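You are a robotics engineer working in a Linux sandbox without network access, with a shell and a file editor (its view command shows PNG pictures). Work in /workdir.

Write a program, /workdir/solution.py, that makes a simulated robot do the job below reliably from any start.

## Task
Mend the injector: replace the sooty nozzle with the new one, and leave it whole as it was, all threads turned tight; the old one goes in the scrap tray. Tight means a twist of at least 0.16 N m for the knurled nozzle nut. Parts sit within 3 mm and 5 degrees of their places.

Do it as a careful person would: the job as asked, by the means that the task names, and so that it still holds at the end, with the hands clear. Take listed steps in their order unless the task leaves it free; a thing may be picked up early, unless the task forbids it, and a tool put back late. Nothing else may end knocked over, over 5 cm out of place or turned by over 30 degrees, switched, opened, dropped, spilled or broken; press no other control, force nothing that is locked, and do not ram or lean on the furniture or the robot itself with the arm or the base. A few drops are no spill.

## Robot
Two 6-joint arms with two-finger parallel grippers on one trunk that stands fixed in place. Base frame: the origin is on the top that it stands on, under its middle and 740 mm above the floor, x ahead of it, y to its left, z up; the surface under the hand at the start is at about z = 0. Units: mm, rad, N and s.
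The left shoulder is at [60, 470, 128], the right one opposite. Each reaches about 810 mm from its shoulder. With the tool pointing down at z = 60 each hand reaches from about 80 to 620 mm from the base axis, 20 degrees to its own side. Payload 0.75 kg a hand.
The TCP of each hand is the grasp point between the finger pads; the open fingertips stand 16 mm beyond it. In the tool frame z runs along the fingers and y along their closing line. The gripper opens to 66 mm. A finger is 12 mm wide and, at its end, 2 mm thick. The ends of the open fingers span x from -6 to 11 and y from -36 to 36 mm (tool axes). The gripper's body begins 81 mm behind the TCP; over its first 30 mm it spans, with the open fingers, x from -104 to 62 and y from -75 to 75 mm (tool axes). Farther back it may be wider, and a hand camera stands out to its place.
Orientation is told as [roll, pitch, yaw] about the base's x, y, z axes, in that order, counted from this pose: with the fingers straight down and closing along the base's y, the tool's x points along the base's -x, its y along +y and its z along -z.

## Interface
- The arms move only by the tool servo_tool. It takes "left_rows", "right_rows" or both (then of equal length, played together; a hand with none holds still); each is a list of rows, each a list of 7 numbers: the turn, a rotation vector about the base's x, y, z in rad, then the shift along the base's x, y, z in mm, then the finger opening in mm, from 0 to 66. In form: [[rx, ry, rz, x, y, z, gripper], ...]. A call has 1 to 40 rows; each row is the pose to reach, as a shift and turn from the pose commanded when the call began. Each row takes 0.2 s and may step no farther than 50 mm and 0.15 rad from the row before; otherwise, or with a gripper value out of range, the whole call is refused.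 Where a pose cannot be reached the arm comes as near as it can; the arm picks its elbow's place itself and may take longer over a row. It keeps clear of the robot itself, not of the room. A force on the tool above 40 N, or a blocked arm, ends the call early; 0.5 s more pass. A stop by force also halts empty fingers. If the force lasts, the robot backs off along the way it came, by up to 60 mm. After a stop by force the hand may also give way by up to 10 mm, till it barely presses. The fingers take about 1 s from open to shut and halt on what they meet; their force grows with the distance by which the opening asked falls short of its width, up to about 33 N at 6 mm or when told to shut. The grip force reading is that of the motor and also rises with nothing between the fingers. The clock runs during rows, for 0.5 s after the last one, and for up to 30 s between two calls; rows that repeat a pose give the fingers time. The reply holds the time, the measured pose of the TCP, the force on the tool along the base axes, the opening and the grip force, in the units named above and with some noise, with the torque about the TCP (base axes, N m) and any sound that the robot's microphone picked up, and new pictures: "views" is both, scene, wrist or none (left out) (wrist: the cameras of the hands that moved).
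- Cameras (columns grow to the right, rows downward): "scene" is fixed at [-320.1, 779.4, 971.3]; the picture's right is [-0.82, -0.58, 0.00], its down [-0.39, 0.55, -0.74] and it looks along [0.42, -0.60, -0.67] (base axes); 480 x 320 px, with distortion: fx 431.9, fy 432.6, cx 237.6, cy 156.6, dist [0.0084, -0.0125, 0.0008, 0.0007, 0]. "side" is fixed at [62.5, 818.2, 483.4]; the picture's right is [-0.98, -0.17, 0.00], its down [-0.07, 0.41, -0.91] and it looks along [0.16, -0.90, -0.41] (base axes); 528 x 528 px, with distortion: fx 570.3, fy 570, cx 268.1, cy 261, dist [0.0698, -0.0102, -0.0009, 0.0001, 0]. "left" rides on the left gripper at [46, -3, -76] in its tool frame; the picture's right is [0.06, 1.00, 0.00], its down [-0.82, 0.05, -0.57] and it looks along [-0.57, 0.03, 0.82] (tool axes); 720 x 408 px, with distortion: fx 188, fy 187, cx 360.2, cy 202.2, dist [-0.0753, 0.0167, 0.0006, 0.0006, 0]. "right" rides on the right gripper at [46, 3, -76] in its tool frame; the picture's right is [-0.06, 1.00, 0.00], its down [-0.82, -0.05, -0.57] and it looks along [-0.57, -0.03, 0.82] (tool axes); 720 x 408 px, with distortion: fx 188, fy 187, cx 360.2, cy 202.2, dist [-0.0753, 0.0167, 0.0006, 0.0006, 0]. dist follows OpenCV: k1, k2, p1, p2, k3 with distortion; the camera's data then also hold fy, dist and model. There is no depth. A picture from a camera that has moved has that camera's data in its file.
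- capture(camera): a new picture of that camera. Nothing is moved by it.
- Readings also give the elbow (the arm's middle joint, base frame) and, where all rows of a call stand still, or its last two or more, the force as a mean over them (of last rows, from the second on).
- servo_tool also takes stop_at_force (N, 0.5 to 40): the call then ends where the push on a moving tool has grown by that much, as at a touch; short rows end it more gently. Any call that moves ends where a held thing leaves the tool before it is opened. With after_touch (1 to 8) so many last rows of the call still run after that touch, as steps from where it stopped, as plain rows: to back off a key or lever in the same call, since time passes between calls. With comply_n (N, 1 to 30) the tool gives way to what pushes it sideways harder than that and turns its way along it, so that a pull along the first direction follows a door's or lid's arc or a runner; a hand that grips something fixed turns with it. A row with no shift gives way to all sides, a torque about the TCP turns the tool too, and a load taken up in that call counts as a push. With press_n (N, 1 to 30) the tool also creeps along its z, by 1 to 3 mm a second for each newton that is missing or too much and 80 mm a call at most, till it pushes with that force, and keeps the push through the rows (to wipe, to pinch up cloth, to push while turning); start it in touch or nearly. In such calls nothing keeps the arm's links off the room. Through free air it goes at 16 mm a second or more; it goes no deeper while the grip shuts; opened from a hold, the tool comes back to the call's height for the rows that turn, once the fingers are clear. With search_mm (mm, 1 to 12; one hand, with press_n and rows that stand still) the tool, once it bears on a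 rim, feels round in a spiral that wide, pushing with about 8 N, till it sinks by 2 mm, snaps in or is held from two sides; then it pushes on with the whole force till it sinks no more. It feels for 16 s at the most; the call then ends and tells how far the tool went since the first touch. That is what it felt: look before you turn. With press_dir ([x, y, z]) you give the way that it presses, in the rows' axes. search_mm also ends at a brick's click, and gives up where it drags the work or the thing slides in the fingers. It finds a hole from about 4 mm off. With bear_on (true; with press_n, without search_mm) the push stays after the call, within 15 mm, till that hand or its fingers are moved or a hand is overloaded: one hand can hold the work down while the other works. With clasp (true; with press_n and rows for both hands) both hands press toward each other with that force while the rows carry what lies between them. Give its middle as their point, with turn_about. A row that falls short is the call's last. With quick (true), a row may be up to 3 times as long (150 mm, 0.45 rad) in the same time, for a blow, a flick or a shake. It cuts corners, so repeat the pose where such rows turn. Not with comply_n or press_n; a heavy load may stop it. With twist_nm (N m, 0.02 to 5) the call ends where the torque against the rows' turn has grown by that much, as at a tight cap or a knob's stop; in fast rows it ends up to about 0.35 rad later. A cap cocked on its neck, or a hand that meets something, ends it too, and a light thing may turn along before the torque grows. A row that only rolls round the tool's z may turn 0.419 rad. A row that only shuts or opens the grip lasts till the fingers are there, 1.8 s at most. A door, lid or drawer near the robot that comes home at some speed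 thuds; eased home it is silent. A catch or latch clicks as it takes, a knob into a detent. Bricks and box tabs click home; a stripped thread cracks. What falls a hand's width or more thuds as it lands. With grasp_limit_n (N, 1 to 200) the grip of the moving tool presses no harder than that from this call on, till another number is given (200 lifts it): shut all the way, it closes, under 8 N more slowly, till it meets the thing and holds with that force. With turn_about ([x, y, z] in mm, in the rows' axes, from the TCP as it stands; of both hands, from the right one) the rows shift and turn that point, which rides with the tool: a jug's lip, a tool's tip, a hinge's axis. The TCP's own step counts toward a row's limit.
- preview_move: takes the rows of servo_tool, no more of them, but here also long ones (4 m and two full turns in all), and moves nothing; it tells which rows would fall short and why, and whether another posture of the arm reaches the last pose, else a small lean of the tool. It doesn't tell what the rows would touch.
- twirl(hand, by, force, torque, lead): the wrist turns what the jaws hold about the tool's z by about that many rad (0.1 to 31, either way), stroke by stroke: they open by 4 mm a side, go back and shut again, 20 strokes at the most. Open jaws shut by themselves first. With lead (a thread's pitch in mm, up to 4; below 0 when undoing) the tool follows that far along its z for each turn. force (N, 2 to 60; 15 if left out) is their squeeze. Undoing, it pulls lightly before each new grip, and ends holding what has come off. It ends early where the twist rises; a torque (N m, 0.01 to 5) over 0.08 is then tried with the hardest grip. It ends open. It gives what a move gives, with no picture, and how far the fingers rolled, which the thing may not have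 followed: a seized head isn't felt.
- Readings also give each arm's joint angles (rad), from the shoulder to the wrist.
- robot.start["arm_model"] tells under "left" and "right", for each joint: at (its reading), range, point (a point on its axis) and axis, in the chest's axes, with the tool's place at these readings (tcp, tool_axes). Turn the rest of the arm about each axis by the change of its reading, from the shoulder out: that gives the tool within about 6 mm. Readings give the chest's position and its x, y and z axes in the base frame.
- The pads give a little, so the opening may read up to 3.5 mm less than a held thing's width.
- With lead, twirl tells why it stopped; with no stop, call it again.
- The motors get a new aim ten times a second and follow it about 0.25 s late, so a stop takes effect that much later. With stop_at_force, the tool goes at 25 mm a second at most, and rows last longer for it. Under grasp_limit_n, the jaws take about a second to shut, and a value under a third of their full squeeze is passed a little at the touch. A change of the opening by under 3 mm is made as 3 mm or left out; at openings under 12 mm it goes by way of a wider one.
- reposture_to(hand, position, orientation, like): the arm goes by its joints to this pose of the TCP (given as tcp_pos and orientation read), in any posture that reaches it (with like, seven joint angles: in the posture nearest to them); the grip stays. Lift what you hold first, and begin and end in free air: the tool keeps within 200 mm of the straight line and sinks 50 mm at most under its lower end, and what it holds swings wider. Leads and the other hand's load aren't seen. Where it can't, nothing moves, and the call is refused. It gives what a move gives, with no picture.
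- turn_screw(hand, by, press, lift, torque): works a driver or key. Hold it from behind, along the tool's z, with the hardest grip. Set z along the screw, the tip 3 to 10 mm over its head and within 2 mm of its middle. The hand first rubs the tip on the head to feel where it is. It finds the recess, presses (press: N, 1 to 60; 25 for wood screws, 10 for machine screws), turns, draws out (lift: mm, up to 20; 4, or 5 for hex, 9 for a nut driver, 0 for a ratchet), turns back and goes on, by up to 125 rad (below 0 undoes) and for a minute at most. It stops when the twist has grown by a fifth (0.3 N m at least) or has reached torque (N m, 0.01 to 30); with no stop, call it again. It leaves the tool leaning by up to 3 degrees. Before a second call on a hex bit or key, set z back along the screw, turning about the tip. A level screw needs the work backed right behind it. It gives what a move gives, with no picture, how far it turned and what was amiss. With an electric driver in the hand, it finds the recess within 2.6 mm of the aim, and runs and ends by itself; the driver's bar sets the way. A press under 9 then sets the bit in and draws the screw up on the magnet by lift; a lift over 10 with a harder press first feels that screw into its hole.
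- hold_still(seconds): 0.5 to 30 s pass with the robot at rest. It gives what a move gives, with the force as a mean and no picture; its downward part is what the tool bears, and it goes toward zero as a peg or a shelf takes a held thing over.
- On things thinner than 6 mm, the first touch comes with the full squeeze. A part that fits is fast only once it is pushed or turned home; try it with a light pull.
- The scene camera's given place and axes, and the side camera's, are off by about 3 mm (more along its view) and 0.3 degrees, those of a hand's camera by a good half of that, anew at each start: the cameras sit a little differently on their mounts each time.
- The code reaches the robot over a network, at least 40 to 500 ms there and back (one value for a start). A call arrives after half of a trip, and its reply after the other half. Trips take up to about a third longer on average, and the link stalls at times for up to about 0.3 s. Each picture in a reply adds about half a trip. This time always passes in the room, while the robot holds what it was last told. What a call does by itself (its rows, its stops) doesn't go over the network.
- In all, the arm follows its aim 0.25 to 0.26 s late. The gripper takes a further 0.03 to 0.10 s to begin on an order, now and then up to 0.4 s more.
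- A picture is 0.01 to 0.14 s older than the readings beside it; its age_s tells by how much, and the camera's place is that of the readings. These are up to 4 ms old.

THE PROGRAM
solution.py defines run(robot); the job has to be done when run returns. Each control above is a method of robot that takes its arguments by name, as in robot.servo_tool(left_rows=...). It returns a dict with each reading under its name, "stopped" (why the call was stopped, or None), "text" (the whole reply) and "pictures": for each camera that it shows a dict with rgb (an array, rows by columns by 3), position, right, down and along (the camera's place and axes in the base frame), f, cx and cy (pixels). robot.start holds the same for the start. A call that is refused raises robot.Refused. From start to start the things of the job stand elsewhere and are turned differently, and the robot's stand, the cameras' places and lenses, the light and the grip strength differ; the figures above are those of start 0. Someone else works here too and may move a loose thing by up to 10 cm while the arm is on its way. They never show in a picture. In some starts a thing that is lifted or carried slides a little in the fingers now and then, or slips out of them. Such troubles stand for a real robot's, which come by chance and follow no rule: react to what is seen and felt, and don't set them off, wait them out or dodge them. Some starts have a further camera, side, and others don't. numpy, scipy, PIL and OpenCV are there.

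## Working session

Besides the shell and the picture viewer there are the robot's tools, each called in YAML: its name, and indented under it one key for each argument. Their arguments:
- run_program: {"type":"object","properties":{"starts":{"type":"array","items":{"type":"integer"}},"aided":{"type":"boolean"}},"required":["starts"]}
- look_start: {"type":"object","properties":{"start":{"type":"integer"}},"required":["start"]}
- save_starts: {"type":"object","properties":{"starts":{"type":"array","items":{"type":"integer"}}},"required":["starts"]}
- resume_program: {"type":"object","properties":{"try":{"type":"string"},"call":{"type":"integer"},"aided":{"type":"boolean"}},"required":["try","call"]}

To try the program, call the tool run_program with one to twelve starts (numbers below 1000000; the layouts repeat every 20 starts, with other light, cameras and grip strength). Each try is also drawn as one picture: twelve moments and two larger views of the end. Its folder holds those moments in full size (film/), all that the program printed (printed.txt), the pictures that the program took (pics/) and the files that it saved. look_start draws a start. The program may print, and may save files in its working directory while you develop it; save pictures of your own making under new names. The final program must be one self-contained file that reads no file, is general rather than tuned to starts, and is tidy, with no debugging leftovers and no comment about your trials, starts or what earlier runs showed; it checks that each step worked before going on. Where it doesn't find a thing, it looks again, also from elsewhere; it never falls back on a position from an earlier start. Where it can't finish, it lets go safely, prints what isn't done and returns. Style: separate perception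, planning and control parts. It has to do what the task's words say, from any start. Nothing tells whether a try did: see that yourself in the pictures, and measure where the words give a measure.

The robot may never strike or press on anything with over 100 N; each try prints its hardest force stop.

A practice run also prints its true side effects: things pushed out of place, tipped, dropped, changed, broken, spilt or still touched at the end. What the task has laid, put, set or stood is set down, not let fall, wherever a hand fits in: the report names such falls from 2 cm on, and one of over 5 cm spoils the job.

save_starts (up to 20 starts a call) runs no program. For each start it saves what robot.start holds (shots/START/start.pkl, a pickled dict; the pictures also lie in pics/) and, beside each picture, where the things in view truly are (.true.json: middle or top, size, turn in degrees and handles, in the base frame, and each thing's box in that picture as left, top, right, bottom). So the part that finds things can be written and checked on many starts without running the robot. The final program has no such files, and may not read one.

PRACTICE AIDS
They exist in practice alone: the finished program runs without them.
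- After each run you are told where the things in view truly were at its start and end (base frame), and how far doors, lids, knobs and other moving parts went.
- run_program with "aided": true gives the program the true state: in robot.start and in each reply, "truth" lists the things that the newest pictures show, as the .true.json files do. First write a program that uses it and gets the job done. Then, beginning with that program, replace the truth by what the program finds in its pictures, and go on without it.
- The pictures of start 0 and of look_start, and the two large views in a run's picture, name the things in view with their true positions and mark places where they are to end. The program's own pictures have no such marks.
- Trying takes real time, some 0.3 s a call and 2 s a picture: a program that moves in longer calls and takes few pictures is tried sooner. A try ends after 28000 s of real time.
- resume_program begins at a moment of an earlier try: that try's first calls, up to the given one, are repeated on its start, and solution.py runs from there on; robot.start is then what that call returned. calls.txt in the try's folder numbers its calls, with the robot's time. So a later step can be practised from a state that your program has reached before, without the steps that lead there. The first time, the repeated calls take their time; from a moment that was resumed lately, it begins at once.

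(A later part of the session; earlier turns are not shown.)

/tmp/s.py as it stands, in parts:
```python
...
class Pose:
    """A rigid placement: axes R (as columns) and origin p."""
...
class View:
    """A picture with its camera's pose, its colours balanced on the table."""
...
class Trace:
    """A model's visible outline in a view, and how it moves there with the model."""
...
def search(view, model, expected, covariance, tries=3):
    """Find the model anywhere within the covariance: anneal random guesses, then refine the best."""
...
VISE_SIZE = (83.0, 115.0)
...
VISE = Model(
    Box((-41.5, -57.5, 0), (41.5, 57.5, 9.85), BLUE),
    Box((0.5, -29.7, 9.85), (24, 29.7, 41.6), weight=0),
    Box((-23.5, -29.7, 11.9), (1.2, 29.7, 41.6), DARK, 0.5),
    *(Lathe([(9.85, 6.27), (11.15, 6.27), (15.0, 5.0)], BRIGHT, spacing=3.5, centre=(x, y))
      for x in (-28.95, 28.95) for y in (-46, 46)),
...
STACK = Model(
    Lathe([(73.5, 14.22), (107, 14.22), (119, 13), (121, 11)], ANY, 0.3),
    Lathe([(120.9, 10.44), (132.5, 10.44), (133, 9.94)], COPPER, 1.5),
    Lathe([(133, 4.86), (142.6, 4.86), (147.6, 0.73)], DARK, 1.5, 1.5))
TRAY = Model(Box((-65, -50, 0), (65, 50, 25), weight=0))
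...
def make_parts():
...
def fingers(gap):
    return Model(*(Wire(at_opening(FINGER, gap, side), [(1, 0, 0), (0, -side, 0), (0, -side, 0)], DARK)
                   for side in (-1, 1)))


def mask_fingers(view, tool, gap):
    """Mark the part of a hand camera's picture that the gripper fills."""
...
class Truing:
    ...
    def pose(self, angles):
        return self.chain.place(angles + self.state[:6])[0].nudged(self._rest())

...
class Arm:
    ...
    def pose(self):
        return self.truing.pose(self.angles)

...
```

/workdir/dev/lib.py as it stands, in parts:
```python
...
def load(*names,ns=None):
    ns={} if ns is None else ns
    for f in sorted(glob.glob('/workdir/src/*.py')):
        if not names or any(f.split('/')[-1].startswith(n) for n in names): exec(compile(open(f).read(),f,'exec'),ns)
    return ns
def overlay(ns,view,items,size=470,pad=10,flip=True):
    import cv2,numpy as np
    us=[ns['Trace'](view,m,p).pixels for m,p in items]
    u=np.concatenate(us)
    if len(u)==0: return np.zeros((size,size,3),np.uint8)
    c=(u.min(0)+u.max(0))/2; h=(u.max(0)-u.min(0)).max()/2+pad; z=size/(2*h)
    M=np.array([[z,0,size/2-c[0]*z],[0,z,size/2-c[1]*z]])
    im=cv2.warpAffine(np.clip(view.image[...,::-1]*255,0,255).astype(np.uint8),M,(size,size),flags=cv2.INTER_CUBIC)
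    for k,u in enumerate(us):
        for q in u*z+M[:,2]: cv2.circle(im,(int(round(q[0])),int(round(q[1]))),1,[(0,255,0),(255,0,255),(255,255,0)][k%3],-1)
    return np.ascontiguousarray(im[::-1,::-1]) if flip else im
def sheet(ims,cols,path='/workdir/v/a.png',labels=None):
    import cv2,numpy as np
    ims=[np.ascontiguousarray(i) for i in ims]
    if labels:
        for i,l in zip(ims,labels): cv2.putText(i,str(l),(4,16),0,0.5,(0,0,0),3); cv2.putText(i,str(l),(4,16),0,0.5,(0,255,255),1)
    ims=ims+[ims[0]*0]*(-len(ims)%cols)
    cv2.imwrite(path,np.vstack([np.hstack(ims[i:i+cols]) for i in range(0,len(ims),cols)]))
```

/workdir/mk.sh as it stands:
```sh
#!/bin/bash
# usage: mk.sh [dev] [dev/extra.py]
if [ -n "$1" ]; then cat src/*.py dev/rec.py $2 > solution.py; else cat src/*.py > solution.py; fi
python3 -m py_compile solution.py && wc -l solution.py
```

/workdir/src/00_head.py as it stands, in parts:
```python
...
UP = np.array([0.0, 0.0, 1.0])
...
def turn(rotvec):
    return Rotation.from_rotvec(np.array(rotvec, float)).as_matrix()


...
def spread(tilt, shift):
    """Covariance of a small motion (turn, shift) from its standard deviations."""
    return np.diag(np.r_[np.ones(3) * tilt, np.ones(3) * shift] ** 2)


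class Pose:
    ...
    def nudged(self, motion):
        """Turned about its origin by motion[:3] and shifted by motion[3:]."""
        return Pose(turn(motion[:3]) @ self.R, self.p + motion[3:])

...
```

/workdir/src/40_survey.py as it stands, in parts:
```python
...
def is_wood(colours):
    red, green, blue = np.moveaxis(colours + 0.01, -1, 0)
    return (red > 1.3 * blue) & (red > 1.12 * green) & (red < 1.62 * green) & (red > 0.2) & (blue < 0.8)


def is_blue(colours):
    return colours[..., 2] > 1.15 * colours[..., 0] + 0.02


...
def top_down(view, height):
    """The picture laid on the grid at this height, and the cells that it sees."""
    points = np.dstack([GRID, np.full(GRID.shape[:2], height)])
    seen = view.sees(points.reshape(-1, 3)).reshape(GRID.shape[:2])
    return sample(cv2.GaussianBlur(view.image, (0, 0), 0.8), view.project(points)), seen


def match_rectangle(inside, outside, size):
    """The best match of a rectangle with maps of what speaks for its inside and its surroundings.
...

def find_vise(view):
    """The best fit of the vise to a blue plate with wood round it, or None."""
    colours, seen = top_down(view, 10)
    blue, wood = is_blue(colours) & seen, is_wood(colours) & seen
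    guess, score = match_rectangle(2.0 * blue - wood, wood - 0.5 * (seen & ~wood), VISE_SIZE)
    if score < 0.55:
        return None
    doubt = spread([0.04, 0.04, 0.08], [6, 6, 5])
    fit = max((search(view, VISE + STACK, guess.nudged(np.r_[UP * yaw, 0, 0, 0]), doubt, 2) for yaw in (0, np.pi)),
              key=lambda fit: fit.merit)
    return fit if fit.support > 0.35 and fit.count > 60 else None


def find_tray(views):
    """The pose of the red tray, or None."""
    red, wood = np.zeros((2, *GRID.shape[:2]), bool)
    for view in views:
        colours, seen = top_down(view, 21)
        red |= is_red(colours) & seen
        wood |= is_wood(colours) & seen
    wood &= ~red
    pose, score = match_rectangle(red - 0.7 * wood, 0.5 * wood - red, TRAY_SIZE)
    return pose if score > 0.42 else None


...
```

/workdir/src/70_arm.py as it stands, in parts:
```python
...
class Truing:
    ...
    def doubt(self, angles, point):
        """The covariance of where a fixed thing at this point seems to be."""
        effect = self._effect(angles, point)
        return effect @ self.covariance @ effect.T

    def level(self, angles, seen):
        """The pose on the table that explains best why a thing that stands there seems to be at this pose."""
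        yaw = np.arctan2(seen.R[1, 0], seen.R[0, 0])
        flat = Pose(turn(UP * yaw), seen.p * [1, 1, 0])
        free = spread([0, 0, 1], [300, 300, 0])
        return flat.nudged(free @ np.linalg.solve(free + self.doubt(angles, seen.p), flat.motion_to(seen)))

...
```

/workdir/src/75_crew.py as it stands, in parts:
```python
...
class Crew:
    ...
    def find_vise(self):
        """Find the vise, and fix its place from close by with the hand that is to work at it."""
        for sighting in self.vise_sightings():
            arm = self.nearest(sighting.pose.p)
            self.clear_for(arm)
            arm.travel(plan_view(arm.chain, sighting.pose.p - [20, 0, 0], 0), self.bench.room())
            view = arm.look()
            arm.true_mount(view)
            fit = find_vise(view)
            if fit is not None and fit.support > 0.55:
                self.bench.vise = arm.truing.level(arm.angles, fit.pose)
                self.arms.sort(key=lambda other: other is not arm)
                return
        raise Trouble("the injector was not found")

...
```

```bash
cd /workdir && cat > dev/lg.py <<'E'
import sys,pickle,glob,numpy as np,cv2; sys.path.insert(0,'/workdir/dev')
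from lib import *
ns=load(); globals().update(ns)
np.set_printoptions(precision=2,suppress=True,linewidth=200)
PARTS={p.name:p for p in make_parts()}
def rundir(run):
    g=sorted(glob.glob(f'/workdir/runs/*{run}')); return g[-1]
def logof(run):
    d=rundir(run); L=pickle.load(open(d+'/log.pkl','rb'))
    for e in L: e['dir']=d
    return L
def model(n,gap=66):
    return {'vise':VISE,'tray':TRAY,'whole':VISE+STACK}.get(n) or (fingers(gap) if n=='fingers' else PARTS[n].model)
def rgb(e):
    n,c=e['n']
    if c=='hand': c='left' if e['meta']['position'][1]>e.get('mid',100) else 'right'
    f=glob.glob(e['dir']+'/pics/%03d_%s.png'%(n+1 if n else 0,c))[0]
    return cv2.imread(f)[...,::-1].copy()
def view(e):
    v=View(dict(e['meta'],rgb=rgb(e)),Pose(*e['cam']))
    if e['tool'] and e['model']!='fingers': mask_fingers(v,v.pose@Pose(*e['tool'][:2]),e['tool'][2])
    v.blockers=[(model(n),Pose(*p)) for n,p in e['blockers']]
    return v
def show(v): return np.clip(v.image[::-1,::-1,::-1]*255,0,255).astype(np.uint8)
if __name__=='__main__':
    # lg.py RUN i,j,k [cols] [size]: fit overlays; prefix f for the full picture, e to add the expected pose, r for raw
    L=logof(sys.argv[1]); ims=[]; labels=[]; size=int(sys.argv[4]) if len(sys.argv)>4 else 320
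    for k in sys.argv[2].split(','):
        e=L[int(k.lstrip('fer'))]; v=view(e); m=model(e['model'],e['tool'][2] if e['tool'] else 66)
        if k[0]=='f':
            im=np.clip(v.image[...,::-1]*255,0,255).astype(np.uint8)
            for u in Trace(v,m,Pose(*e['fit'])).pixels: im[int(round(u[1])),int(round(u[0]))]=(0,255,0)
            ims.append(cv2.resize(im[::-1,::-1],(720,408)))
        else: ims.append(overlay(ns,v,[(m,Pose(*e['fit']))]+([(m,Pose(*e['expected']))] if k[0]=='e' else []),size,dots=k[0]!='r'))
        labels.append('%s %s %.2f'%(k,e['model'],e['support']))
    sheet(ims,int(sys.argv[3]) if len(sys.argv)>3 else 4,labels=labels)
E
sed -i 's/def overlay(ns,view,items,size=470,pad=10,flip=True):/def overlay(ns,view,items,size=470,pad=10,flip=True,dots=True):/; s/    for k,u in enumerate(us):/    for k,u in enumerate(us if dots else []):/' dev/lib.py; cut -c1-170 runs/017_start0/trace.txt | head -30
```

```text
    0 c0    > survey
    0 c0     > find_vise
    0 c0      #2 <genexpr> whole sup 0.81 n 284 d [ 1.6 -3.2  3.3] [-0.4 -0.4  0.4] 
    0 c0      #3 <genexpr> whole sup 0.81 n 267 d [ 1.8 -3.2  3.2] [-0.4 -0.5  0.5] 
    0 c0      #4 <genexpr> whole sup 0.86 n 277 d [  3.5 -14.9  -1.9] [-0.2 -0.4  0.3] 
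    0 c0      #5 <genexpr> whole sup 0.84 n 282 d [  3.7 -15.1  -2.1] [-0.2 -0.4  0.4] 
    0 c0      #6 <genexpr> whole sup 0.85 n 260 d [-1.4 -4.3  1.6] [-1.5 -1.2  0.4] 
    0 c0      #7 <genexpr> whole sup 0.83 n 259 d [-1.3 -3.9  2. ] [-1.5 -1.2  0.5] 
    0 c0      > park right
    6 c1       < travel 1 calls None p [ 246.8 -402.5  331.7] q6 -0.33 miss [  3.2   2.5 -11.7] [-1.5  1.  -0. ] F [6.0, 3.0, 7.9] gap 66.1
    9 c2      < travel 1 calls None p [248.   47.9 204. ] q6 1.15 miss [1.5 1.3 1.2] [0.1 0.4 0. ] F [-5.5, 13.4, -5.0] gap 66.1
    9 c3      > park right
   11 c4      < travel 1 calls None p [251.4  49.7 205.4] q6 1.14 miss [ 0.1 -0.9 -0.2] [ 0.1 -0.1 -0. ] F [-6.7, 13.8, -6.4] gap 66.1
   11 c5      > park right
   12 c6      < travel 1 calls None p [252.5  36.5 206. ] q6 1.15 miss [ 0.1 -0.7 -0.8] [-0.1  0.4 -0. ] F [-5.4, 16.0, -6.7] gap 66.1
   12 c7      > park right
   15 c8      < travel 1 calls None p [170.3  -1.5 215.3] q6 1.34 miss [-0.3  1.6 -0.1] [-0.2  0.1  0.1] F [-3.7, 18.0, -8.1] gap 66.1
   15 c11     #11 <genexpr> whole sup 0.90 n 281 d [ 5.7  0.2 -3.8] [-1.8 -0.4  0.5] 
   15 c11     #12 <genexpr> whole sup 0.89 n 260 d [ 5.6  0.2 -3.8] [-1.8 -0.4  0.5] 
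   15 c11     > park right
   18 c12     < travel 1 calls None p [241.   35.6 202.6] q6 1.18 miss [-1.4  0.7  2.6] [-0.2 -0.3 -0.2] F [7.1, -18.3, 4.8] gap 66.1
   18 c13     #14 <genexpr> whole sup 0.86 n 277 d [  3.5 -14.6  -1.8] [-0.2 -0.4  0.4] 
   18 c13     #15 <genexpr> whole sup 0.84 n 282 d [  3.7 -14.7  -1.9] [-0.2 -0.4  0.5] 
   18 c13     > park right
   21 c14     < travel 1 calls None p [249.9  48.8 205. ] q6 1.15 miss [-0.4  0.6  0.2] [-0.1  0.2 -0.1] F [7.8, -18.3, 4.9] gap 66.1
   21 c15     > park right
   24 c16     < travel 1 calls None p [165.9 171.5 221.4] q6 1.23 miss [-0.9 -1.4 -6.2] [ 0.7  0.2 -0.1] F [4.8, -9.6, 4.0] gap 66.1
   24 c19     #17 <genexpr> whole sup 0.69 n 283 d [ 4.6 -2.3  4.7] [-0.3 -0.9  0.3] 
   24 c19     #18 <genexpr> whole sup 0.67 n 265 d [ 4.4 -2.   5. ] [-0.3 -1.1  0.3] 
   24 c19     > park right
```

```bash
cd /workdir && python3 - <<'E'
p='/workdir/src/40_survey.py'; s=open(p).read()
old=s[s.index('def find_vise'):s.index('def find_tray')]
new='''def fit_vise(view, guess, doubt, tries):
    """The better fit of the vise with the injector, one way round or the other."""
    return max((search(view, VISE + STACK, guess.nudged(np.r_[UP * yaw, 0, 0, 0]), doubt, tries) for yaw in (0, np.pi)),
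               key=lambda fit: fit.merit)


def find_vise(view):
    """The fit of the vise to a blue plate with wood round it, or None."""
    colours, seen = top_down(view, 10)
    blue, wood = is_blue(colours) & seen, is_wood(colours) & seen
    guess, score = match_rectangle(2.0 * blue - wood, wood - 0.5 * (seen & ~wood), VISE_SIZE)
    if score < 0.4:
        return None
    fit = fit_vise(view, guess, spread([0.04, 0.04, 0.08], [6, 6, 5]), 2)
    return fit if fit.support > 0.35 and fit.count > 60 else None


'''
s=s.replace(old,new); open(p,'w').write(s)
p='/workdir/src/75_crew.py'; s=open(p).read()
s=s.replace('''            fit = find_vise(view)
            if fit is not None and fit.support > 0.55:
''','''            doubt = arm.truing.doubt(arm.angles, sighting.pose.p) + spread([0.01, 0.01, 0.03], [8, 8, 1])
            fit = fit_vise(view, stood(sighting.pose), doubt, 4)
            if fit.support > 0.6 and fit.count > 100:
''')
open(p,'w').write(s)
p='/workdir/src/70_arm.py'; s=open(p).read()
s=s.replace('''        yaw = np.arctan2(seen.R[1, 0], seen.R[0, 0])
        flat = Pose(turn(UP * yaw), seen.p * [1, 1, 0])
        free = spread([0, 0, 1], [300, 300, 0])
''','''        flat, free = stood(seen), spread([0, 0, 1], [300, 300, 0])
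''')
open(p,'w').write(s)
p='/workdir/src/00_head.py'; s=open(p).read()
s+='''

def stood(pose):
    """The pose set upright on the table."""
    return Pose(turn(UP * np.arctan2(pose.R[1, 0], pose.R[0, 0])), pose.p * [1, 1, 0])
'''
open(p,'w').write(s)
E
./mk.sh dev
```

```text
1830 solution.py
```

run_program:
  starts: [0]
  aided: true

```text
start 0: the program ran to its end; ended at 478 s after 343 calls; force stops 1, the hardest at 44 N; side effects: ij nut is still touched; picture: runs/018_start0/film.png
truly, at the start (base frame, mm): new nozzle middle [330.0, -35.0, 27.0], turned -24.0 degrees; copper sealing sleeve middle [275.0, 50.0, 127.0], turned -90.0 degrees; knurled nozzle nut middle [275.0, 50.0, 97.0], turned -90.0 degrees; sooty nozzle middle [275.0, 50.0, 121.0], turned -90.0 degrees; scrap top [203.0, 234.0, 4.0], turned -89.0 degrees; scrap tray middle [203.0, 234.0, 13.0], turned -89.0 degrees; leaflet middle [566.0, -75.0, 133.0], turned -100.0 degrees; pump vane middle [290.0, 593.0, 16.0], turned -90.0 degrees; drive gear middle [370.0, 614.0, 29.0], turned -90.0 degrees
truly, at the end (base frame, mm): new nozzle middle [275.0, 50.0, 121.0], turned 101.0 degrees; copper sealing sleeve middle [391.0, 130.0, 6.0], turned -73.0 degrees; knurled nozzle nut middle [275.0, 50.0, 97.0], turned 14.0 degrees; sooty nozzle middle [215.0, 210.0, 31.0], turned -112.0 degrees; scrap top [204.0, 233.0, 4.0], turned -89.0 degrees; scrap tray middle [204.0, 233.0, 13.0], turned -89.0 degrees; leaflet middle [566.0, -75.0, 133.0], turned -100.0 degrees
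478 roll Slipped('the nut left the fingers')
Stopped: the nut left the fingers. Not done: turn the nut tight; put the sleeve on; take the hands away.
time 478 calls 343 pics 60 cpu 21
```

```bash
cd /workdir && grep -vE "< (travel|roll|grasp)|true_on" runs/018_start0/trace.txt | cut -c1-165 | sed -n '5,200p' | sed 's/  */ /g' | awk 'NR<100' ; echo; tail -42 runs/018_start0/trace.txt | sed 's/  */ /g' | cut -c1-150
```

```text
 0 c0 #4 <genexpr> whole sup 0.86 n 277 d [ 3.5 -14.9 -1.9] [-0.2 -0.4 0.3] 
 0 c0 #5 <genexpr> whole sup 0.84 n 282 d [ 3.7 -15.1 -2.1] [-0.2 -0.4 0.4] 
 0 c0 #6 <genexpr> whole sup 0.85 n 260 d [-1.4 -4.3 1.6] [-1.5 -1.2 0.4] 
 0 c0 #7 <genexpr> whole sup 0.83 n 259 d [-1.3 -3.9 2. ] [-1.5 -1.2 0.5] 
 0 c0 > park right
 9 c3 #9 <genexpr> whole sup 0.82 n 270 d [ -7.3 -12.2 -2.5] [-1.7 -0.6 0.3] 
 9 c3 #10 <genexpr> whole sup 0.82 n 243 d [ -7.4 -12.2 -2.4] [-1.7 -0.6 0.3] 
 9 c3 < find_vise 3 calls None (array([267.1, 51.1, 0. ]), 'yaw 0.6', 'off', array([-7.9, 1.1, -0. ]))
 9 c3 > overview left 
 18 c13 > find_tray 
 18 c13 < find_tray 0 calls None [204. 212. 0.]
 18 c13 > find new nozzle 
 18 c13 < find 0 calls None (array([322.7, -33. , 0. ]), array([0., 0., 1.]), [330.0, -35.0, 27.0])
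 18 c13 > carry sleeve 
 18 c13 > park right
 18 c13 > pick left sleeve 0.00 -1.11
 27 c16 #42 spot sleeve sup 0.62 n 97 d [0.1 0.5 0.4] [0.1 0.1 0. ] foot [267.3 51.6 121.4] err [0.1 0.5 0.4] tilt 0.1/0
 30 c18 #44 spot sleeve sup 0.71 n 89 d [-0.2 0.2 1.4] [0.1 0. 0. ] foot [267.1 51.8 122.8] err [-0. 0.7 1.8] tilt 0.1/0
 33 c20 < settle 1 calls None p [268. 49.8 139.8] q6 0.00 miss [ 0.2 -0.2 0.5] [-0. 0.1 -0.1] F [0.7, -1.6, 4.0] gap 44.9
 33 c21 #46 spot sleeve sup 0.70 n 88 d [-0.3 -0.1 -0.5] [0.1 0.1 0. ] foot [266.8 51.8 122.3] err [-0.3 0.7 1.3] tilt 0.1/0
 40 c27 < slide 5 calls 1.00 p [268.7 48.4 176. ] q6 -0.00 miss [-0.1 0.7 0.7] [-0.1 -0. 0. ] F [0.3, -0.9, -7.2] gap 19.4
 40 c28 #48 true_hold sleeve sup 0.80 n 73 d [ 0.5 -1.1 -1.8] [1.2 0.6 0. ] foot [268.2 49.9 156.5] err [ 1.1 -1.3 -1.5] tilt 1.4/0
 40 c28 > place left [380.4 133.4 0. ]
 49 c33 #50 true_hold sleeve sup 0.78 n 73 d [ 0.8 -0.9 -1.5] [0.8 0.7 0. ] foot [379.4 134.7 31.9] err [-0.8 1.6 -0.1] tilt 0.2/1
 58 c41 < settle 8 calls None p [381.4 132.3 50.4] q6 0.01 miss [-0.2 0.3 0.9] [ 0.1 0.1 -0.4] F [8.0, -9.3, -3.3] gap 19.4
 60 c43 #52 true_hold sleeve sup 0.63 n 73 d [ 0.4 -0.6 0.1] [ 0. -0.1 0. ] foot [379.8 134. 10.5] err [-1.4 1. 1.5] tilt 1.3/1
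 61 c44 < settle 1 calls None p [382.4 132. 26.2] q6 0.00 miss [-0.5 -0. 0.5] [-0.2 -0. -0. ] F [-9.6, 8.7, 0.4] gap 19.4
 68 c50 < slide 6 calls 0.00 p [383. 131.3 19.3] q6 0.00 miss [-1.2 0.8 -4.6] [ 0.2 0.3 -0. ] F [-3.4, 4.2, 14.6] gap 19.4
 68 c51 #54 true_hold sleeve sup 0.73 n 73 d [ 0.9 -1. -1.4] [-1.9 -1.8 0. ] foot [382.1 132.2 0.2] err [-1.2 1.4 0.2] tilt 3.0/0
 68 c51 > release left
 73 c55 #56 spot sleeve sup 0.63 n 113 d [ 0.3 -0.3 -0.4] [-0.1 -0.1 0. ] foot [382.4 132. -0.4] err [-0.8 0.9 -0.4] tilt 0.1/0
 73 c55 > take_nut_off
 73 c55 > reach_nut
 73 c55 > park right
 88 c64 < settle 2 calls None p [266.8 51.6 106.1] q6 -2.70 miss [ 0.3 -0.5 -0.1] [-0.1 -0. 0.2] F [0.7, -2.3, -0.6] gap 53.4
 100 c70 < settle 0 calls None p [267.2 51.5 105.9] q6 -2.70 miss [-0.1 -0.4 1.4] [ 0.2 -0. -0. ] F [3.5, -9.4, 1.9] gap 42.0
 118 c81 < settle 5 calls None p [267.7 51. 107.7] q6 -2.70 miss [-0.6 0.2 0.8] [-0.4 -0.1 -0. ] F [-6.1, 13.0, -3.6] gap 41.8
 132 c89 < settle 2 calls None p [266.8 50.9 108.8] q6 -2.70 miss [0.3 0.2 1. ] [-0. -0.1 0.4] F [6.3, -12.2, -1.4] gap 42.0
 145 c96 < settle 1 calls None p [267.1 51.3 111. ] q6 -2.70 miss [ 0. -0.2 0.1] [-0.2 0. 0. ] F [1.4, -3.0, -0.9] gap 42.0
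 153 c100 > carry nut 
 153 c100 > park right
 153 c100 > pick left nut 0.00 -1.11
 162 c103 #64 spot nut sup 0.70 n 112 d [ 0.1 -0.5 -0.5] [-0.1 -0.1 0. ] foot [267.2 50.6 78.5] err [ 0. -0.5 -0.5] tilt 0.1/0
 165 c105 #66 spot nut sup 0.71 n 108 d [0.1 0.2 0.3] [-0.1 0.1 -0. ] foot [267.3 50.8 78.8] err [ 0.3 -0.2 -0.2] tilt 0.2/0
 167 c106 < settle 0 calls None p [266.9 50.6 111.1] q6 0.01 miss [0.4 0.2 0.7] [-0.1 0.2 -0. ] F [1.3, -1.8, 4.6] gap 52.8
 167 c107 #68 spot nut sup 0.75 n 109 d [ 0.1 0.1 -0.2] [-0.1 0.1 -0. ] foot [267.4 50.9 78.6] err [ 0.4 -0.1 -0.4] tilt 0.2/0
 182 c121 < slide 13 calls 1.00 p [267.1 50.9 188.1] q6 0.00 miss [-0.1 0. 0.7] [-0.2 -0.1 -0.2] F [-0.1, -0.3, -7.3] gap 28.1
 182 c122 #70 true_hold nut sup 0.81 n 86 d [ 0.1 -0.4 0.3] [0.2 0.3 0. ] foot [267.3 50.9 155.8] err [ 0.4 -1.5 -1.2] tilt 0.7/0
 182 c122 > place left [153.9 -31.2 0. ]
 191 c127 #72 true_hold nut sup 0.67 n 87 d [ 0.1 -0.5 0.3] [ 0.1 0.2 -0. ] foot [152.1 -32.1 28.8] err [ 2. -2.1 -2.2] tilt 0.2/0
 193 c129 < settle 2 calls None p [154.2 -30.5 64.3] q6 -0.00 miss [-0.6 0.2 0. ] [ 0.2 -0.1 0.1] F [4.1, -18.9, -2.3] gap 28.1
 196 c131 #74 true_hold nut sup 0.68 n 88 d [ 0. -0.2 -2.2] [ 0. 0.2 -0. ] foot [153.7 -29.5 6.3] err [ 1.6 -1.6 -1.7] tilt 0.1/0
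 204 c138 < settle 7 calls None p [154. -30.9 44.7] q6 -0.00 miss [-0.3 0.2 -0.9] [ 0. -0.2 0.2] F [1.6, -8.7, -6.3] gap 28.1
 211 c145 < slide 7 calls 0.00 p [155.3 -30.1 33.3] q6 -0.00 miss [-1.7 -0.4 -1.5] [0.4 0.1 0.1] F [2.3, -4.9, 19.7] gap 28.1
 211 c146 #76 true_hold nut sup 0.71 n 88 d [-0. 0. -2.2] [0.4 0.1 0. ] foot [155.3 -30.7 -1.3] err [ 2.1 -1.8 -1.3] tilt 0.2/0
 211 c146 > release left
 217 c150 #78 spot nut sup 0.72 n 133 d [-0.7 0.1 -0.5] [-0. -0.2 -0. ] foot [154.7 -30.6 -0.5] err [ 1.5 -0.7 -0.5] tilt 0.2/0
 217 c150 > carry sooty nozzle 
 217 c150 > park right
 217 c150 > pick left sooty nozzle 0.00 -1.11
 222 c153 #80 spot sooty nozzle sup 0.71 n 60 d [ 0.2 -0.5 -0.3] [-0.1 -0.2 -0. ] foot [267.3 50.6 93.7] err [ 0.1 -0.5 -0.3] tilt 0.2/0
 225 c155 #82 spot sooty nozzle sup 0.76 n 68 d [ 0.1 0.1 -0.3] [-0.1 0.1 0. ] foot [267.4 50.6 93.4] err [ 0.3 -0.4 -0.6] tilt 0.1/0
 230 c159 < settle 3 calls None p [268.1 49.3 134.3] q6 0.00 miss [ 0.2 -0.4 0.1] [-0.1 -0.2 -0.3] F [-0.4, 0.1, 4.3] gap 33.1
 230 c160 #84 spot sooty nozzle sup 0.75 n 68 d [ 0.1 0. -0.1] [-0. -0.1 -0. ] foot [267.5 50.6 93.3] err [ 0.4 -0.5 -0.7] tilt 0.1/0
 240 c169 < slide 8 calls 1.00 p [267.7 49.7 179.1] q6 0.00 miss [ 0.4 -0.4 0.1] [-0.1 -0.2 -0.2] F [0.2, 0.8, -7.2] gap 8.1
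 240 c170 #86 true_hold sooty nozzle sup 0.84 n 28 d [-0. 0.3 -0. ] [ 0.6 0.2 -0. ] foot [267. 51.3 137.9] err [ 0.1 -1. -1.1] tilt 0.7/0
 240 c170 > place left [204. 212. 4.]
 246 c173 #88 true_hold sooty nozzle sup 0.98 n 27 d [0.1 0.3 0.5] [ 0.2 0. -0. ] foot [203.8 212.6 33.9] err [-2.1 -0.6 -0.1] tilt 0.5/0
 252 c179 < settle 6 calls None p [203.7 210.3 76.6] q6 -0.41 miss [ 0.5 0.3 -0.1] [ 0.1 -0.1 0.2] F [-1.5, 0.9, 4.1] gap 8.1
 254 c181 #90 true_hold sooty nozzle sup 0.00 n 0 d [0. 0. 0.] [0. 0. 0.] foot [202.9 212.6 11.6] err [-2.1 -1.5 -0.4] tilt 0.3/0
 257 c183 < settle 2 calls None p [203.9 210.7 54.4] q6 -0.40 miss [ 0.1 -0.1 -0.9] [0.1 0.2 0.1] F [6.7, -9.2, -1.7] gap 8.1
 268 c193 < slide 10 calls 0.00 p [205.3 208.7 42.4] q6 -0.40 miss [-1.6 2.3 -0.8] [0.7 0.5 0.2] F [-2.2, 2.7, 23.9] gap 8.1
 268 c194 #92 true_hold sooty nozzle sup 0.00 n 0 d [0. 0. 0.] [0. 0. 0.] foot [205.2 209. 1.6] err [-2.2 -1.6 -2.4] tilt 1.2/1
 268 c194 > release left
 273 c198 #94 spot sooty nozzle sup 0.85 n 38 d [ 0.1 0.9 -0. ] [-0.1 -0.1 0. ] foot [205.3 210.2 4. ] err [-1.9 -0.9 -0. ] tilt 0.1/0
 273 c198 > carry new nozzle 
 273 c198 > park right
 273 c198 > pick left new nozzle 0.00 -3.29
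 280 c201 #96 spot new nozzle sup 0.62 n 141 d [ 0.6 -0.6 0. ] [ 0. -0.1 -0. ] foot [323.4 -33.7 0. ] err [1.2 0.2 0. ] tilt 0.1/0
 283 c203 #98 spot new nozzle sup 0.70 n 149 d [-0.5 0.4 -0.3] [-0. -0. -0.] foot [322.8 -33.3 -0.3] err [ 0.7 0.6 -0.3] tilt 0.0/0
 295 c214 < settle 10 calls None p [320.6 -32.5 39.3] q6 -2.20 miss [ 0.2 -0.5 1.4] [-0.3 0. 0.1] F [-2.6, 4.5, 1.7] gap 33.1
 295 c215 #100 spot new nozzle sup 0.68 n 147 d [ 0.4 0.2 -0.1] [-0. -0. -0.] foot [323.3 -33. -0.4] err [ 1.1 0.9 -0.4] tilt 0.0/0
 299 c218 #102 true_hold new nozzle sup 0.73 n 94 d [ 0.1 -0. -1.5] [-0. -0.4 -0. ] foot [322.7 -33.7 42.3] err [ 0.3 0.1 -1.7] tilt 0.5/1
 299 c218 > place left [267.1 51.1 94. ]
 308 c222 #104 true_hold new nozzle sup 0.78 n 94 d [-0.1 0.3 -0.4] [ 0.3 0.1 -0. ] foot [266.6 52.2 114.4] err [ 0.5 -0.9 -1.6] tilt 0.1/0
 319 c232 < settle 10 calls None p [267.6 48.9 155.3] q6 -0.00 miss [ 0.9 -0.5 -1.2] [-0.2 -0.1 0.1] F [-6.6, 13.1, -4.9] gap 8.1
 321 c234 #106 true_hold new nozzle sup 0.74 n 94 d [-0.1 0.3 -0.6] [ 0.3 0.1 -0. ] foot [266.9 50.8 104.6] err [ 0.9 -0.4 -1.4] tilt 0.3/0
 321 c234 < settle 0 calls None p [268.2 48.2 144.9] q6 -0.00 miss [0.2 0.3 0.4] [-0.2 -0.3 0.1] F [0.8, -3.0, 5.0] gap 8.1
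 329 c241 < slide 7 calls 0.00 p [268.4 48.4 132.4] q6 -0.01 miss [-0.5 0.8 -1.1] [0.8 0.6 0.5] F [3.0, -6.4, 19.5] gap 8.1
 329 c242 #108 true_hold new nozzle sup 0.70 n 78 d [-0.4 0.8 0.5] [0.8 0.4 0. ] foot [267.4 50.9 93.2] err [ 0.1 -0. -0.8] tilt 0.6/0
 329 c242 > release left
 334 c246 #110 spot new nozzle sup 0.68 n 141 d [-0.5 0.3 -0.3] [ 0.1 -0.1 0. ] foot [266.9 51.2 93.7] err [-0.2 0. -0.3] tilt 0.1/0
 334 c246 > carry nut 
 334 c246 > park right
 334 c246 > pick left nut 0.00 -1.38
 339 c249 #112 spot nut sup 0.74 n 133 d [ 0.1 -0.2 -0.1] [-0.1 -0.2 0. ] foot [154.8 -30.8 -0.6] err [ 1.6 -0.8 -0.6] tilt 0.2/0
 342 c251 #114 spot nut sup 0.70 n 131 d [-0. 0.1 -0.1] [-0. -0. -0.] foot [154.8 -30.7 -0.7] err [ 1.6 -0.8 -0.7] tilt 0.0/0
 344 c252 < settle 0 calls None p [154.5 -31. 32.6] q6 -0.00 miss [ 0.3 0.4 -0.3] [ 0.1 -0.2 0. ] F [0.1, -1.8, 5.2] gap 53.1
 344 c253 #116 spot nut sup 0.69 n 131 d [ 0.2 -0.2 -0. ] [-0.2 0. -0. ] foot [154.9 -30.8 -0.8] err [ 1.8 -0.9 -0.8] tilt 0.2/0

 381 c282 > park right
 385 c285 < travel 3 calls None p [266.3 52.3 171.9] q6 -0.00 miss [ 1. -1.6 3.1] [-0.1 -0.2 0.1] F [1.5, -2.2, 5.1] gap 53.1
 385 c286 #129 true_on vise sup 0.93 n 125 d [ 0.1 -0.2 0.1] [ 0. -0. -0.] 
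 390 c288 < roll 1 calls 1.00 p [267.7 48.5 113.1] q6 2.70 F [5.8, -9.3, 1.6] gap 53.1
 390 c289 #130 true_on vise sup 0.89 n 121 d [0.1 0.4 0.1] [-0. -0. -0.] 
 396 c294 < settle 5 calls None p [267.9 50.7 111.5] q6 2.70 miss [-0.5 0.1 0.3] [ 0.1 0.3 -0.3] F [-5.5, 12.0, -2.7] gap 53.1
 398 c295 < grasp 1 calls None p [267.2 50.6 111.8] q6 2.70 F [-4.0, 7.5, 3.7] gap 27.8
 402 c299 < slide 4 calls 0.00 p [267.2 50.6 111.6] q6 2.70 miss [-0. 0.1 -1.9] [0.2 0.1 0. ] F [0.4, 3.1, 17.2] gap 27.8
 403 c300 < roll 1 calls 1.00 p [267. 50.7 111.7] q6 2.55 F [-1.0, 1.7, -4.3] gap 27.8
 407 c304 < mean_twist 4 calls 0.03 q6 2.553
 412 c305 < roll 1 calls 1.00 p [267.5 51.3 110.7] q6 -2.69 F [4.2, -7.6, 2.8] gap 27.8
 413 c306 < roll 1 calls 1.00 p [267.4 51.3 110.7] q6 -2.69 F [-1.7, 3.4, -5.1] gap 27.8
 418 c308 < roll 1 calls 1.00 p [267.5 50.8 111.2] q6 2.70 F [-1.1, 3.0, -2.2] gap 41.8
 418 c309 #131 true_on vise sup 0.88 n 106 d [-0.3 0.3 0.2] [-0. 0.1 -0. ] 
 419 c310 < settle 1 calls None p [267.2 50.7 110.6] q6 2.70 miss [-0.1 0.4 -0.1] [-0. 0.1 -0.1] F [-7.0, 12.7, -2.8] gap 41.8
 421 c311 < grasp 1 calls None p [267.3 50.5 110.8] q6 2.70 F [-4.2, 8.0, 1.8] gap 28.1
 422 c312 < roll 1 calls 1.00 p [267.2 50.5 110.8] q6 2.55 F [4.6, -8.8, 4.4] gap 28.1
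 426 c316 < mean_twist 4 calls 0.04 q6 2.551
 430 c317 < roll 1 calls 1.00 p [267.8 50.9 109.6] q6 -2.69 F [3.8, -8.1, 4.2] gap 28.1
 432 c318 < roll 1 calls 1.00 p [267.7 50.9 109.7] q6 -2.69 F [-1.4, 4.9, -7.1] gap 28.1
 437 c320 < roll 1 calls 1.00 p [267.3 51.6 110.2] q6 2.69 F [0.1, -0.6, -2.1] gap 42.0
 437 c321 #132 true_on vise sup 0.90 n 106 d [-0.1 0.4 0.1] [-0. 0. 0.] 
 437 c321 < settle 0 calls None p [267.4 51.2 110.1] q6 2.69 miss [-0.3 -0.1 -0.8] [-0.3 0.1 -0. ] F [0.1, -0.6, -2.1] gap 42.0
 438 c322 < grasp 1 calls None p [267.2 50.9 109.8] q6 2.70 F [3.8, -7.5, 2.2] gap 28.1
 440 c323 < roll 1 calls 1.00 p [267.2 51. 109.7] q6 2.56 F [4.6, -11.9, 6.2] gap 28.1
 443 c327 < mean_twist 4 calls 0.03 q6 2.557
 448 c328 < roll 1 calls 1.00 p [267.5 51.2 108.8] q6 -2.69 F [-1.4, 2.2, -0.1] gap 28.1
 449 c329 < roll 1 calls 1.00 p [267.5 51.2 108.8] q6 -2.69 F [-0.5, 4.0, 0.8] gap 28.1
 454 c331 < roll 1 calls 1.00 p [268.3 51.5 108.8] q6 2.70 F [2.8, -3.2, -0.6] gap 42.0
 454 c332 #133 true_on vise sup 0.88 n 108 d [-0.1 0. 0.1] [-0.1 0. -0. ] 
 456 c333 < settle 1 calls None p [267.1 51. 109. ] q6 2.70 miss [ 0.1 0.2 -1. ] [ 0. 0.1 -0.5] F [3.8, -8.0, 0.6] gap 42.0
 457 c334 < grasp 1 calls None p [267.2 51.2 108.9] q6 2.70 F [4.0, -9.4, 1.0] gap 28.1
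 458 c335 < roll 1 calls 1.00 p [267.2 51.2 109. ] q6 2.55 F [3.8, -10.2, 5.1] gap 28.1
 463 c336 < roll 1 calls 1.00 p [267.3 51.5 107.8] q6 -2.68 F [-0.4, 1.0, 0.3] gap 27.8
 464 c337 < roll 1 calls 1.00 p [267.3 51.5 107.8] q6 -2.68 F [0.2, 3.4, -1.4] gap 27.8
 470 c339 < roll 1 calls 1.00 p [266.9 51.5 108. ] q6 2.70 F [2.3, -3.7, -0.3] gap 41.8
 470 c340 #134 true_on vise sup 0.88 n 104 d [-0.4 0.7 0.2] [ 0.1 0.1 -0. ] 
 470 c340 < settle 0 calls None p [267.2 50.9 107.8] q6 2.70 miss [-0.1 0.2 -0.9] [0. 0.4 0. ] F [2.3, -3.7, -0.3] gap 41.8
 472 c341 < grasp 1 calls None p [267.2 51.1 107.9] q6 2.70 F [-3.9, 4.8, 0.1] gap 27.8
 473 c342 < roll 1 calls 1.00 p [267.1 51.2 107.8] q6 2.56 F [5.4, -11.1, 6.0] gap 27.8
 478 c343 STOP stopped in row 20 (left hand): the force on the tool passed its limit at 44 N (the readings are from after the stop); the commanded pos
 478 c343 !! roll Slipped('the nut left the fingers')
```

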